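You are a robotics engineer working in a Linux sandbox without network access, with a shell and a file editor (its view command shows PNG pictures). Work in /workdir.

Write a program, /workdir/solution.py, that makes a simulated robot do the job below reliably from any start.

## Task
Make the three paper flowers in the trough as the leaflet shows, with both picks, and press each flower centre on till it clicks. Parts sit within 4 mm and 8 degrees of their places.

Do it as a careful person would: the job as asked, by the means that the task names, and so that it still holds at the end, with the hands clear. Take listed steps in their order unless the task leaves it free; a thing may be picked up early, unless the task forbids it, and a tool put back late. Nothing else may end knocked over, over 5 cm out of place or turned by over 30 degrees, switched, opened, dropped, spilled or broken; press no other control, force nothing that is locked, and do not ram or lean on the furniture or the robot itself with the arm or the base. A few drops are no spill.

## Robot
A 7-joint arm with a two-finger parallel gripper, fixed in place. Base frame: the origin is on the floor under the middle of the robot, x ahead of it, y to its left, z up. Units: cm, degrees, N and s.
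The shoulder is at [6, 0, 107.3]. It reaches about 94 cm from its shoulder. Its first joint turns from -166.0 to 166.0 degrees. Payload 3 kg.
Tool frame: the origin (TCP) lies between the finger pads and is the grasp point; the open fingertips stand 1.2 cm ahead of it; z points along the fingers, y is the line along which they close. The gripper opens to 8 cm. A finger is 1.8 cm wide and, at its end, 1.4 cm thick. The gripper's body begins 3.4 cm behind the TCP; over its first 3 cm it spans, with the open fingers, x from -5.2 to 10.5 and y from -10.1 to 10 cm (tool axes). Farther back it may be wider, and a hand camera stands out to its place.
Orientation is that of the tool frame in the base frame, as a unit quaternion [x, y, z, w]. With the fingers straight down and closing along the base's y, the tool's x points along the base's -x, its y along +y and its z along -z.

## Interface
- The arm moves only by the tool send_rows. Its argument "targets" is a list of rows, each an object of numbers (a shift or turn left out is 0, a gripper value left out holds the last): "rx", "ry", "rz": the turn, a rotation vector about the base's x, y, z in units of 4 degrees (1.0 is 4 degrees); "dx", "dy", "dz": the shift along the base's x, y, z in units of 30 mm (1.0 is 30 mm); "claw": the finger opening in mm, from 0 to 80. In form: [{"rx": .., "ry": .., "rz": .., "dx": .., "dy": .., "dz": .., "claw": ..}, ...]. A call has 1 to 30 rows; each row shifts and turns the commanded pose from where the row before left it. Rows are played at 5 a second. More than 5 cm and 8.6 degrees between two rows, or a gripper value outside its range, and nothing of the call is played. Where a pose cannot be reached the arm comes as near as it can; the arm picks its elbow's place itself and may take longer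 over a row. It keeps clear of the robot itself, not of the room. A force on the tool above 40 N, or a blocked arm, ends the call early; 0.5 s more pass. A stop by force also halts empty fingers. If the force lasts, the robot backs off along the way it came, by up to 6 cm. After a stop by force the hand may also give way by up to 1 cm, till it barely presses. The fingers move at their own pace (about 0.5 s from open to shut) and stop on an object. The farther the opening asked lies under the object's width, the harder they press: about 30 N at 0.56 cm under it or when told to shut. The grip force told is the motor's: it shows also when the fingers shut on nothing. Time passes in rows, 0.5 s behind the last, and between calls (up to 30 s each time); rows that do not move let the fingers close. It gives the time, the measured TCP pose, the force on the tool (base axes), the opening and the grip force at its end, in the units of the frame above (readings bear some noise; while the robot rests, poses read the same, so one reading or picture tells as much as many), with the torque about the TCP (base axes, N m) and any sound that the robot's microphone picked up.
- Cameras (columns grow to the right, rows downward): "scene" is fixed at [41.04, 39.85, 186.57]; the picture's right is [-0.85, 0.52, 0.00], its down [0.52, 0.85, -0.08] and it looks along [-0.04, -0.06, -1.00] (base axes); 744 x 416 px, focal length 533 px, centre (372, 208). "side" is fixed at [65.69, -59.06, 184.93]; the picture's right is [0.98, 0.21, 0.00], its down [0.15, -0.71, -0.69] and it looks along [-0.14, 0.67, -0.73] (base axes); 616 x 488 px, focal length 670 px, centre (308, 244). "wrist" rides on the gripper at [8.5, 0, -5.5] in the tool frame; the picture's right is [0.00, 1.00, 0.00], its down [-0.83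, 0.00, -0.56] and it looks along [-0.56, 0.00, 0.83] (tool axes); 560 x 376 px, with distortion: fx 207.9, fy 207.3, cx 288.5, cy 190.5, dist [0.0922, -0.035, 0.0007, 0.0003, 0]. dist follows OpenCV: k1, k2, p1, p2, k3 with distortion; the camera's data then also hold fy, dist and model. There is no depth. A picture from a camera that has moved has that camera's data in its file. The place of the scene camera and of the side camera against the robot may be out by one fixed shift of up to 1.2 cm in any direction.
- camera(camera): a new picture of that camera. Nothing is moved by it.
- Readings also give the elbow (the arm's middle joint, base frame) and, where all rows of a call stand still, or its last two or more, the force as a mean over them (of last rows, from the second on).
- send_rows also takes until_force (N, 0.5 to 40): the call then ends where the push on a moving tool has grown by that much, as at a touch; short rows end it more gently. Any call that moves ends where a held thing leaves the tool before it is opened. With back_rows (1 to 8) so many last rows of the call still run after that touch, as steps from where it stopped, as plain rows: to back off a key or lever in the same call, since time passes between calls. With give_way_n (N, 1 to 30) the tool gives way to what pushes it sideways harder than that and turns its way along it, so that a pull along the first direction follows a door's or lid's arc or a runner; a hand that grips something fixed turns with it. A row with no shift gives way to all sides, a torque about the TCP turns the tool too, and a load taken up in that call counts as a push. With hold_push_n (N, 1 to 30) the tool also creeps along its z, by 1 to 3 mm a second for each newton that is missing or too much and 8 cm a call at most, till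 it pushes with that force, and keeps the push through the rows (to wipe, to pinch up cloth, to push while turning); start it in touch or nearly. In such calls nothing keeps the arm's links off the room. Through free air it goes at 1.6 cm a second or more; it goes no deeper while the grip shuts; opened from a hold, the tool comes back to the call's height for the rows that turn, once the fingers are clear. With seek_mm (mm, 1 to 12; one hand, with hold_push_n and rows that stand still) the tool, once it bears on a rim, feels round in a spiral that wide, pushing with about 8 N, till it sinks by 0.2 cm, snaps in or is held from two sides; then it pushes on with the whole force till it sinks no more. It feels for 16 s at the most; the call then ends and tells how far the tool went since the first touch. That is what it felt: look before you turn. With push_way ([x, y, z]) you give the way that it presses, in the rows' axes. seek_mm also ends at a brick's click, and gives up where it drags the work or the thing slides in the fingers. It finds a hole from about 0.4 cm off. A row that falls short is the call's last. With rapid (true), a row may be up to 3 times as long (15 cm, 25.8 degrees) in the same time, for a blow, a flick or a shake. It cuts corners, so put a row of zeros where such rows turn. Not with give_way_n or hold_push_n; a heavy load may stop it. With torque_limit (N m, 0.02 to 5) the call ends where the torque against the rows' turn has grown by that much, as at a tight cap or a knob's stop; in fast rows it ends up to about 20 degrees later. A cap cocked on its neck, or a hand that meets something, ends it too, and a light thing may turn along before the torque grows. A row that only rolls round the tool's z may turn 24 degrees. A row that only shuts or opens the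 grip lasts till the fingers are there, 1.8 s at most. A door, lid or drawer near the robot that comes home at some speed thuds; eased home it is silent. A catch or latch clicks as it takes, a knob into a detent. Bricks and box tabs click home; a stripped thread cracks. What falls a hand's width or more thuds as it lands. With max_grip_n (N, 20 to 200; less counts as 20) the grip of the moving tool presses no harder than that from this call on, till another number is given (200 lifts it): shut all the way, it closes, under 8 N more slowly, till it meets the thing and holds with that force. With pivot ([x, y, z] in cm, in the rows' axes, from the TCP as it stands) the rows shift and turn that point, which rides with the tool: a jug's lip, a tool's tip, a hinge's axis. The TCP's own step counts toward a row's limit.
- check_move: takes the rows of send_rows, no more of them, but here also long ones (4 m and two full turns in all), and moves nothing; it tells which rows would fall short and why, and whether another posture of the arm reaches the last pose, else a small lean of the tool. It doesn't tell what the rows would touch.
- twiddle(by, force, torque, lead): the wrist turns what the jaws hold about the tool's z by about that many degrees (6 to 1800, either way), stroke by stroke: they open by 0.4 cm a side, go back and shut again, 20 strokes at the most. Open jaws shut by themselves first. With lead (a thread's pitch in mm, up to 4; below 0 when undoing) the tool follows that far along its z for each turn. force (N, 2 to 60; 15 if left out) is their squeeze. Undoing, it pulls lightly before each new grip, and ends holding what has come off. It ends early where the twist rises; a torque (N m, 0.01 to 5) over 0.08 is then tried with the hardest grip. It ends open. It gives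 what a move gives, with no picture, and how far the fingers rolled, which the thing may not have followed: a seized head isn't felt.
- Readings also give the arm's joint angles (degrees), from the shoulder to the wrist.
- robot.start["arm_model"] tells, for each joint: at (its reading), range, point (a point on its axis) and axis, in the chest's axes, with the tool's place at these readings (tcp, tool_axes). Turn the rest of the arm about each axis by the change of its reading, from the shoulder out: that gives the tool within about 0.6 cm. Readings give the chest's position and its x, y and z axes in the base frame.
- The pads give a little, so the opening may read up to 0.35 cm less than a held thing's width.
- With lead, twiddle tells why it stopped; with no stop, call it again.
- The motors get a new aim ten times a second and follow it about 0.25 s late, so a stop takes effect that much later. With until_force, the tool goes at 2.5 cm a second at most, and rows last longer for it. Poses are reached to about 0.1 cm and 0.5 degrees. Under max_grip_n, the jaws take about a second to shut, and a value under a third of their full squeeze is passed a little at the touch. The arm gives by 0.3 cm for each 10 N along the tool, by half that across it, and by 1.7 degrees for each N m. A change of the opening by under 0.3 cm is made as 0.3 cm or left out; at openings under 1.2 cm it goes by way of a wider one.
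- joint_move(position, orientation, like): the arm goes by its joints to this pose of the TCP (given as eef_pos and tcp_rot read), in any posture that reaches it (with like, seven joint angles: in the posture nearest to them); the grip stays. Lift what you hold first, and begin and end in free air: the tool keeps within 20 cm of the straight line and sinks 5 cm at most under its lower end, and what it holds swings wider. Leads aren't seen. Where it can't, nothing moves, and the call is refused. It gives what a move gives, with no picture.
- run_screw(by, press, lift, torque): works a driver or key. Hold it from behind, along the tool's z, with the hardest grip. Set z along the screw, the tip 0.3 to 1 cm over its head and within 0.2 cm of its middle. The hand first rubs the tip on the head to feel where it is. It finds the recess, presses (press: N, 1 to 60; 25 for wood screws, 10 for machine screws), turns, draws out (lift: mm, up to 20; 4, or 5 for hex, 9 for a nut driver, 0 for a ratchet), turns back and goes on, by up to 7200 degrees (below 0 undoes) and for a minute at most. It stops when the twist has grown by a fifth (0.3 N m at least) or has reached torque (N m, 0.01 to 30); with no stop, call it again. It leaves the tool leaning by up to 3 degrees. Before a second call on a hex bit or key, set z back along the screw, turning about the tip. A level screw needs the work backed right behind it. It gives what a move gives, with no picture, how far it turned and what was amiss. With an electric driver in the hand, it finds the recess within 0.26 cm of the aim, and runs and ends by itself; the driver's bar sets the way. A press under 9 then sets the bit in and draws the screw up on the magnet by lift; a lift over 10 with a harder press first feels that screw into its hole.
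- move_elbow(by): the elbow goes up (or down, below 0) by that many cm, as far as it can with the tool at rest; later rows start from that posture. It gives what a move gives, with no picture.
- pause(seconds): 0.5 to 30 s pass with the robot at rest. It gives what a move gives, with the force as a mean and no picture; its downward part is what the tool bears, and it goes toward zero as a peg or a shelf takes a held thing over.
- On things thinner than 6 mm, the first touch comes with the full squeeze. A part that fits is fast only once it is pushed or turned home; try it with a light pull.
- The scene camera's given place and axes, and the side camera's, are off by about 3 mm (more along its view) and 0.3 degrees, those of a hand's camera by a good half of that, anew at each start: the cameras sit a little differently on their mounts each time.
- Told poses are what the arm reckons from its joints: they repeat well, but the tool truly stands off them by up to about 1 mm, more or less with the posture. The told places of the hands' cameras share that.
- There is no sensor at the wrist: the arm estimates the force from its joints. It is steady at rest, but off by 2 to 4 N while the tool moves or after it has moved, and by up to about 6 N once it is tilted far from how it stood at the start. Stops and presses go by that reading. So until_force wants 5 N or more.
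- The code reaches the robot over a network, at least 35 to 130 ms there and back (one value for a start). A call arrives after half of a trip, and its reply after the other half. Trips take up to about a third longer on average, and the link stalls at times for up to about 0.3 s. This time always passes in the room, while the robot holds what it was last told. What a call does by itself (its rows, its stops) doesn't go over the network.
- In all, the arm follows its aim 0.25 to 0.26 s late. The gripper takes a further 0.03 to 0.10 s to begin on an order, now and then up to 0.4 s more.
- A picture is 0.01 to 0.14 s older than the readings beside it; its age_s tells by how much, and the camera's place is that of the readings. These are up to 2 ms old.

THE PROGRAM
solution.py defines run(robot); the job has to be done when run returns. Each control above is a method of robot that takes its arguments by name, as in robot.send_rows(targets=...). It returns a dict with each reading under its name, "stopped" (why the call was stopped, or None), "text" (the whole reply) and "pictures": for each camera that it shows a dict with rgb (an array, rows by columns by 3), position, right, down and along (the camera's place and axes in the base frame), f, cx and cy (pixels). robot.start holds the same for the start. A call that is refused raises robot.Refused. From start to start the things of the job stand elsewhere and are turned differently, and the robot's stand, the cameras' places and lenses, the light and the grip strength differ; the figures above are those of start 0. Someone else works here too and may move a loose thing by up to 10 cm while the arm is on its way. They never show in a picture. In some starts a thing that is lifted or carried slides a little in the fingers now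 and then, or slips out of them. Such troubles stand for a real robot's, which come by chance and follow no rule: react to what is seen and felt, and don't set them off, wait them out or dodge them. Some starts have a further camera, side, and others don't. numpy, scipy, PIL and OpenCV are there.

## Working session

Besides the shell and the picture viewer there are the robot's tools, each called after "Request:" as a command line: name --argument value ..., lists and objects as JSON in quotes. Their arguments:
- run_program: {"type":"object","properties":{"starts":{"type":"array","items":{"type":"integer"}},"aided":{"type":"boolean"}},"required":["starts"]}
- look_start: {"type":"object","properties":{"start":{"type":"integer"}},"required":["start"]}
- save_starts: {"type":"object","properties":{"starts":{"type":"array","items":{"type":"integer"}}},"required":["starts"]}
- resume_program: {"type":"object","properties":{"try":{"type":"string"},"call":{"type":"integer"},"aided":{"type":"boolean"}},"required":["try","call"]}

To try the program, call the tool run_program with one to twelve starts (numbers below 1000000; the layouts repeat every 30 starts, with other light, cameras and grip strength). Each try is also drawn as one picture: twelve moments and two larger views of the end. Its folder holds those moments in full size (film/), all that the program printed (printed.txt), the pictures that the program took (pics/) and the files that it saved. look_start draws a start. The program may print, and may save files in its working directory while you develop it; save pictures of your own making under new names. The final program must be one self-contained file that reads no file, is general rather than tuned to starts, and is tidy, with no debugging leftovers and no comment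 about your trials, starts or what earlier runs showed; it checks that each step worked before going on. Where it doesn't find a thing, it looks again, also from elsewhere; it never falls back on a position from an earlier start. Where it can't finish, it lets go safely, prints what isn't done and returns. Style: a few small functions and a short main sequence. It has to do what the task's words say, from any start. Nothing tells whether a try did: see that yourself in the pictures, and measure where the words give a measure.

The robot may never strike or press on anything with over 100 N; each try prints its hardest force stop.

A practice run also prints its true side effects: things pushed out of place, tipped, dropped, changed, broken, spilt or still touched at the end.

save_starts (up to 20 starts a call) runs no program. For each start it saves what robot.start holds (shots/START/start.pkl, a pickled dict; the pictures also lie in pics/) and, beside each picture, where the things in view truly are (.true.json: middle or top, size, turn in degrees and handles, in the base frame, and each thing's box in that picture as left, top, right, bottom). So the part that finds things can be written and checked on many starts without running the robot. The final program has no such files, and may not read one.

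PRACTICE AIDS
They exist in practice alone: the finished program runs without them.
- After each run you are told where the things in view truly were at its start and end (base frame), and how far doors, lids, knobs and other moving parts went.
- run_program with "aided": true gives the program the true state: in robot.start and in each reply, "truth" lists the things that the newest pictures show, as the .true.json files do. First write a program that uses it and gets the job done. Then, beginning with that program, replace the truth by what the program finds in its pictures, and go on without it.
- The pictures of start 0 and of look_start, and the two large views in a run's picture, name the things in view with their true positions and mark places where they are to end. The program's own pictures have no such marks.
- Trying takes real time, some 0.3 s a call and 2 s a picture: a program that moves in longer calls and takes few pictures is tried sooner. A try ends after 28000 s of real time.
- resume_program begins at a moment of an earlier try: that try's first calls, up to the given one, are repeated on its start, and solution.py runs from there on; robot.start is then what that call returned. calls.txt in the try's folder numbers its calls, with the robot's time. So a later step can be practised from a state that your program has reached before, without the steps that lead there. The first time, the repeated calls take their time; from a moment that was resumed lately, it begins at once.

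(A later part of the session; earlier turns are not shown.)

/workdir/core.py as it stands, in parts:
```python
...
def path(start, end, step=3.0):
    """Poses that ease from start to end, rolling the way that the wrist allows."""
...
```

View /workdir/tmp/ends2.png

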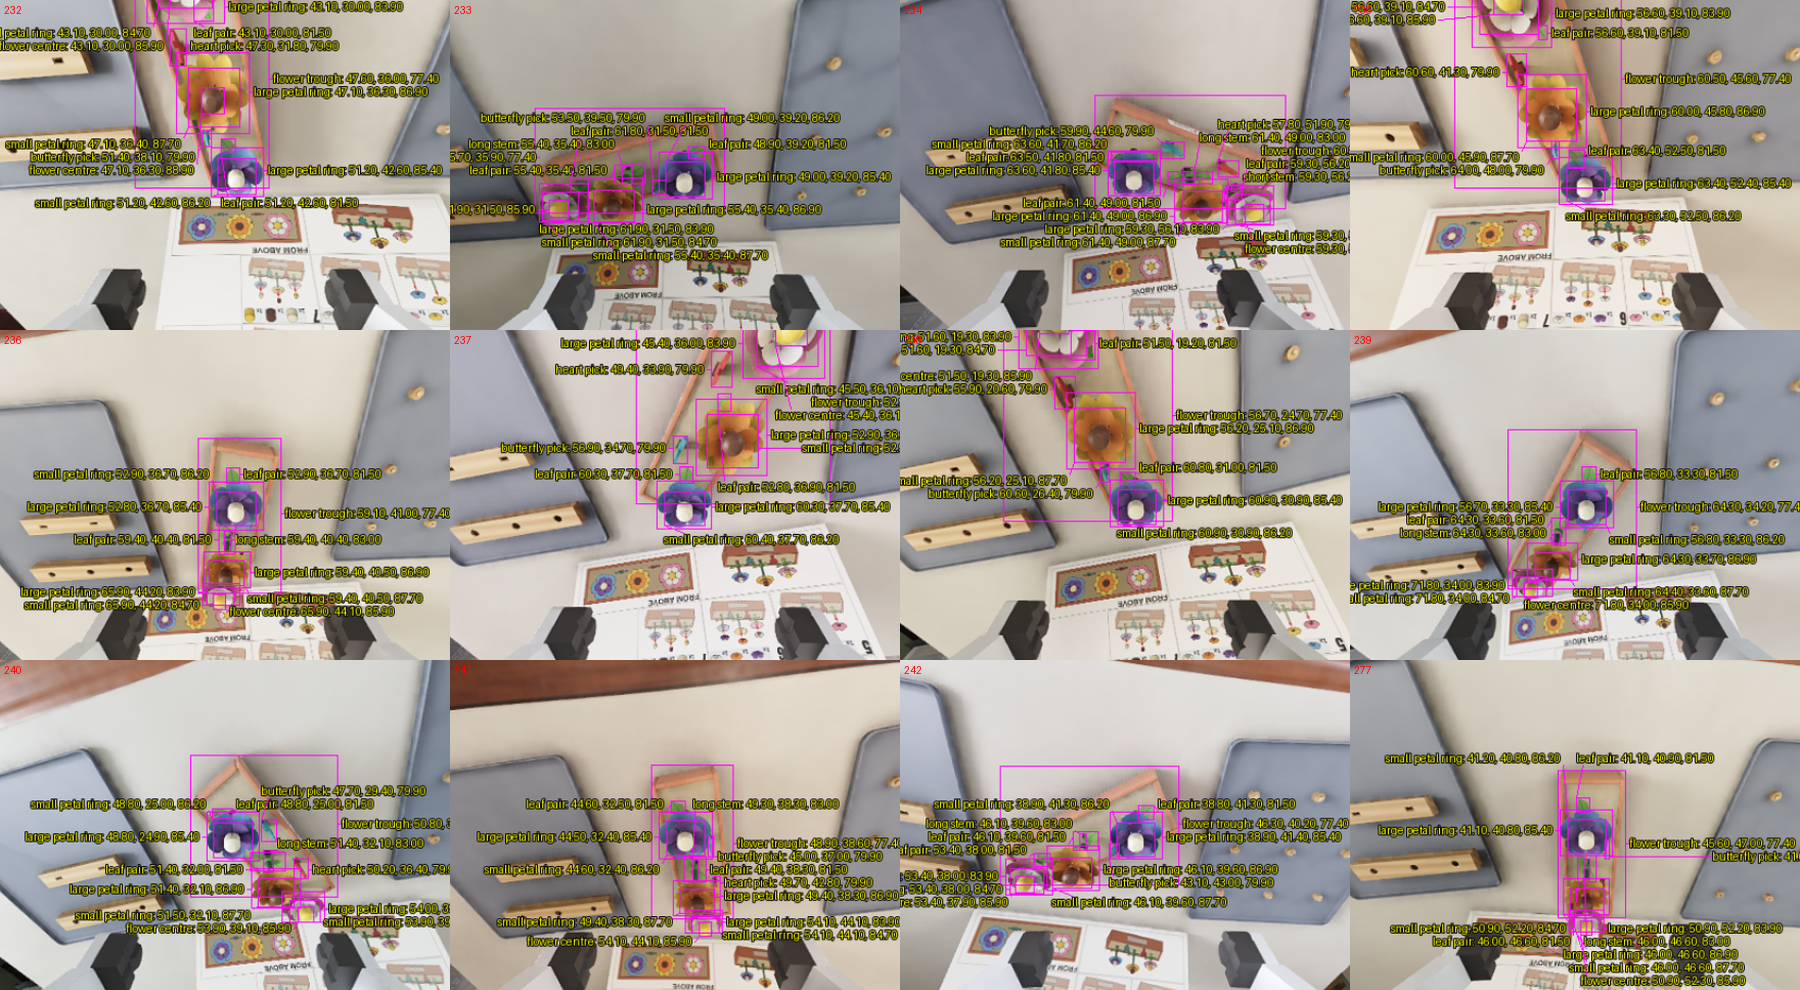

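View /workdir/runs/082_start242/film.png

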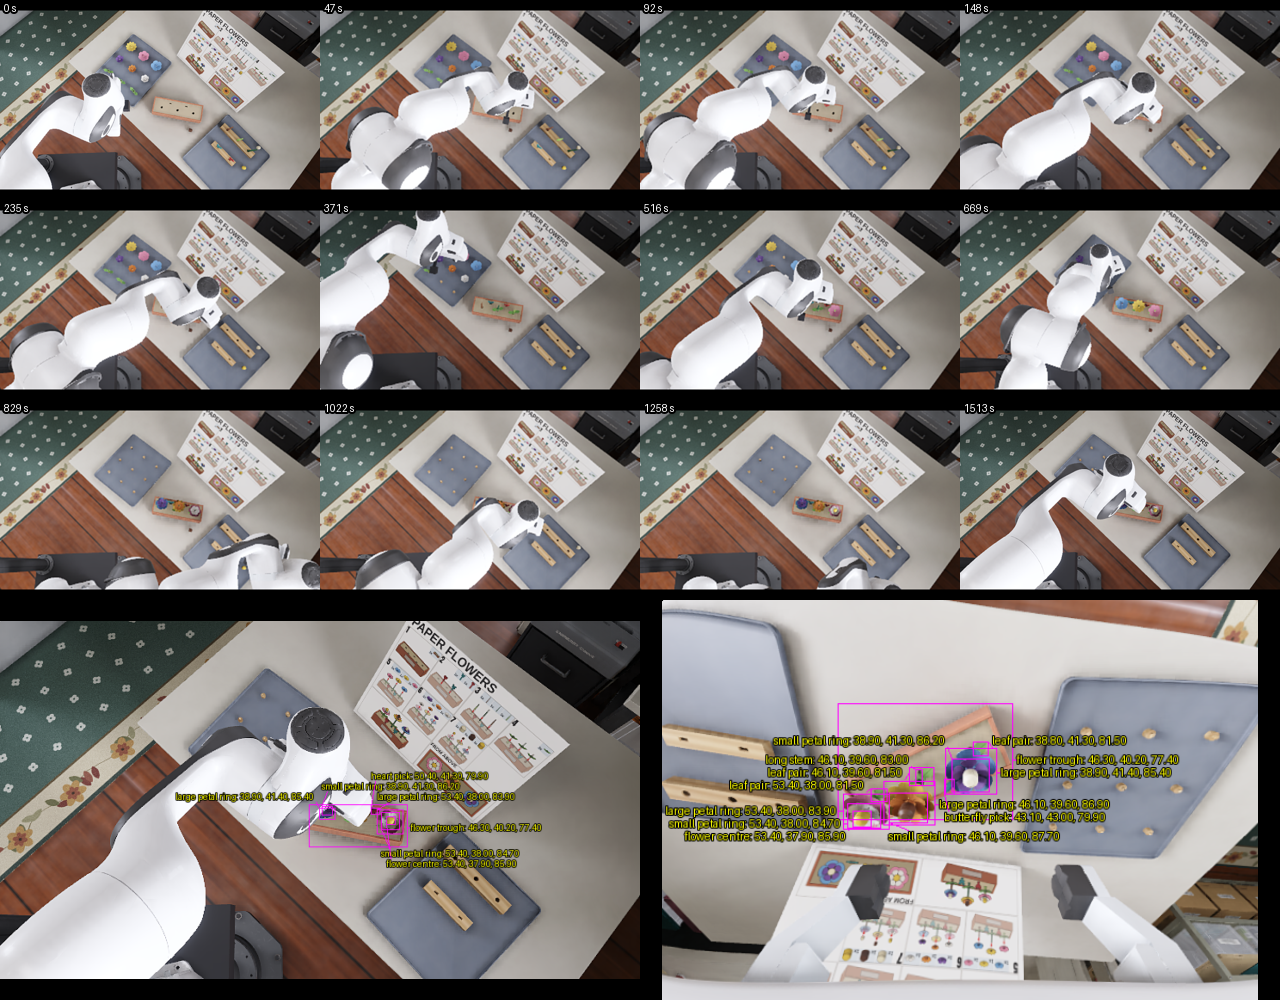

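View /workdir/runs/082_start232/film.png

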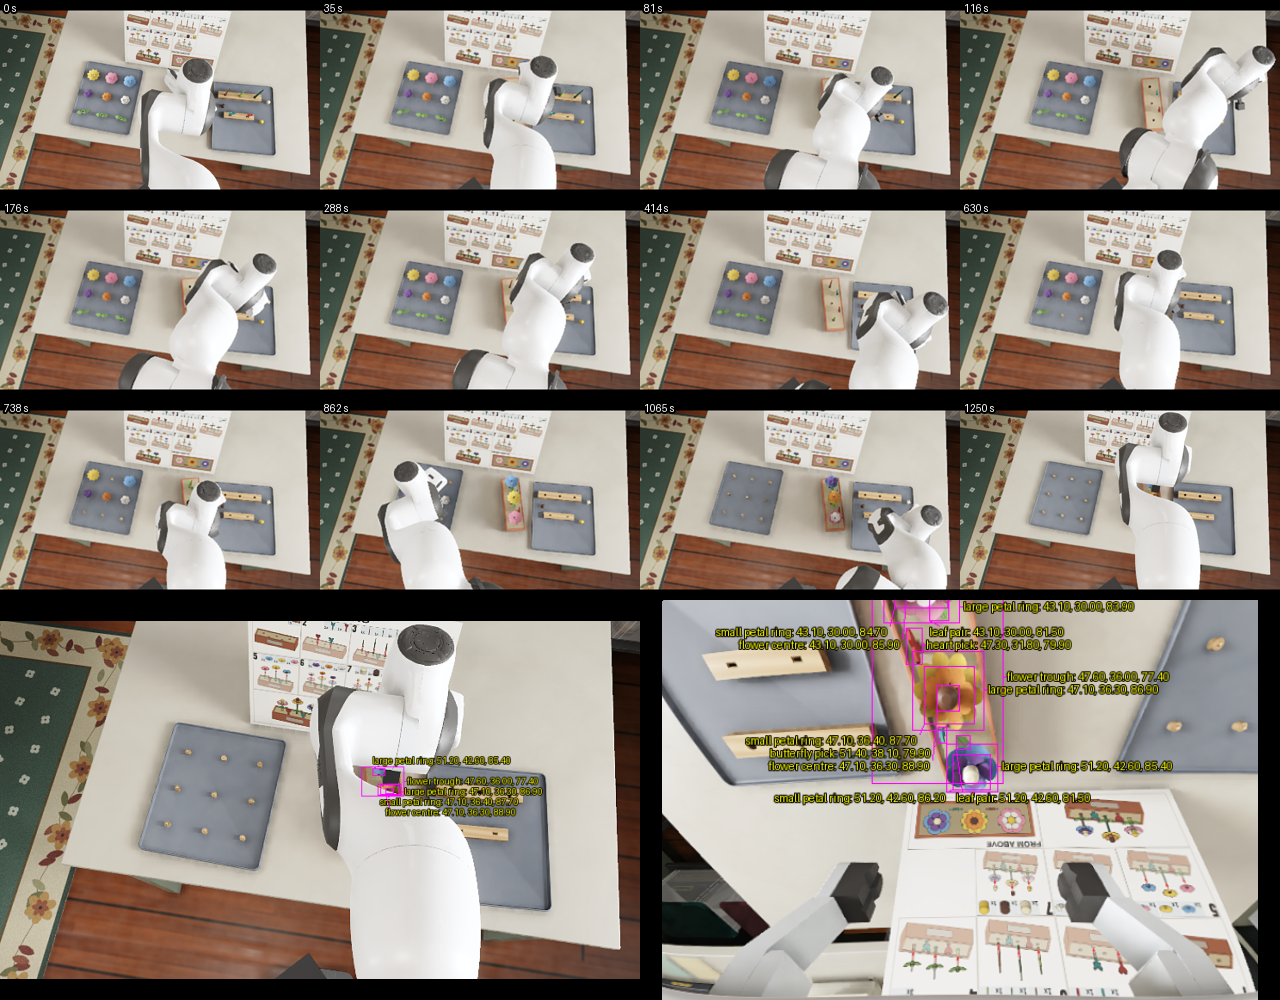

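```bash
cd /workdir && cat > tmp/sheet.py <<'EOF'
import sys, glob, os
from PIL import Image, ImageDraw
def sheet(run, a, b, out):
    f=sorted(glob.glob(f'runs/{run}/pics/*wrist.png'), key=lambda p:int(os.path.basename(p).split('_')[0]))
    f=f[a:b]; W=8
    o=Image.new('RGB',(W*224,150*((len(f)+W-1)//W)))
    for k,p in enumerate(f):
        im=Image.open(p).convert('RGB').resize((224,150),Image.LANCZOS)
        ImageDraw.Draw(im).text((3,3),f'{a+k}',fill=(255,0,0)); o.paste(im,(224*(k%W),150*(k//W)))
    o.save(out)
sheet(sys.argv[1], int(sys.argv[2]), int(sys.argv[3]), sys.argv[4])
EOF
for s in 232 234 241 242; do echo $s $(ls runs/082_start$s/pics/*wrist.png | wc -l); done
python3 tmp/sheet.py 082_start232 18 58 tmp/s1.png; python3 tmp/sheet.py 082_start232 148 188 tmp/s2.png;  python3 tmp/sheet.py 082_start242 80 120 tmp/s3.png
```

```text
232 224
234 186
241 196
242 222
```

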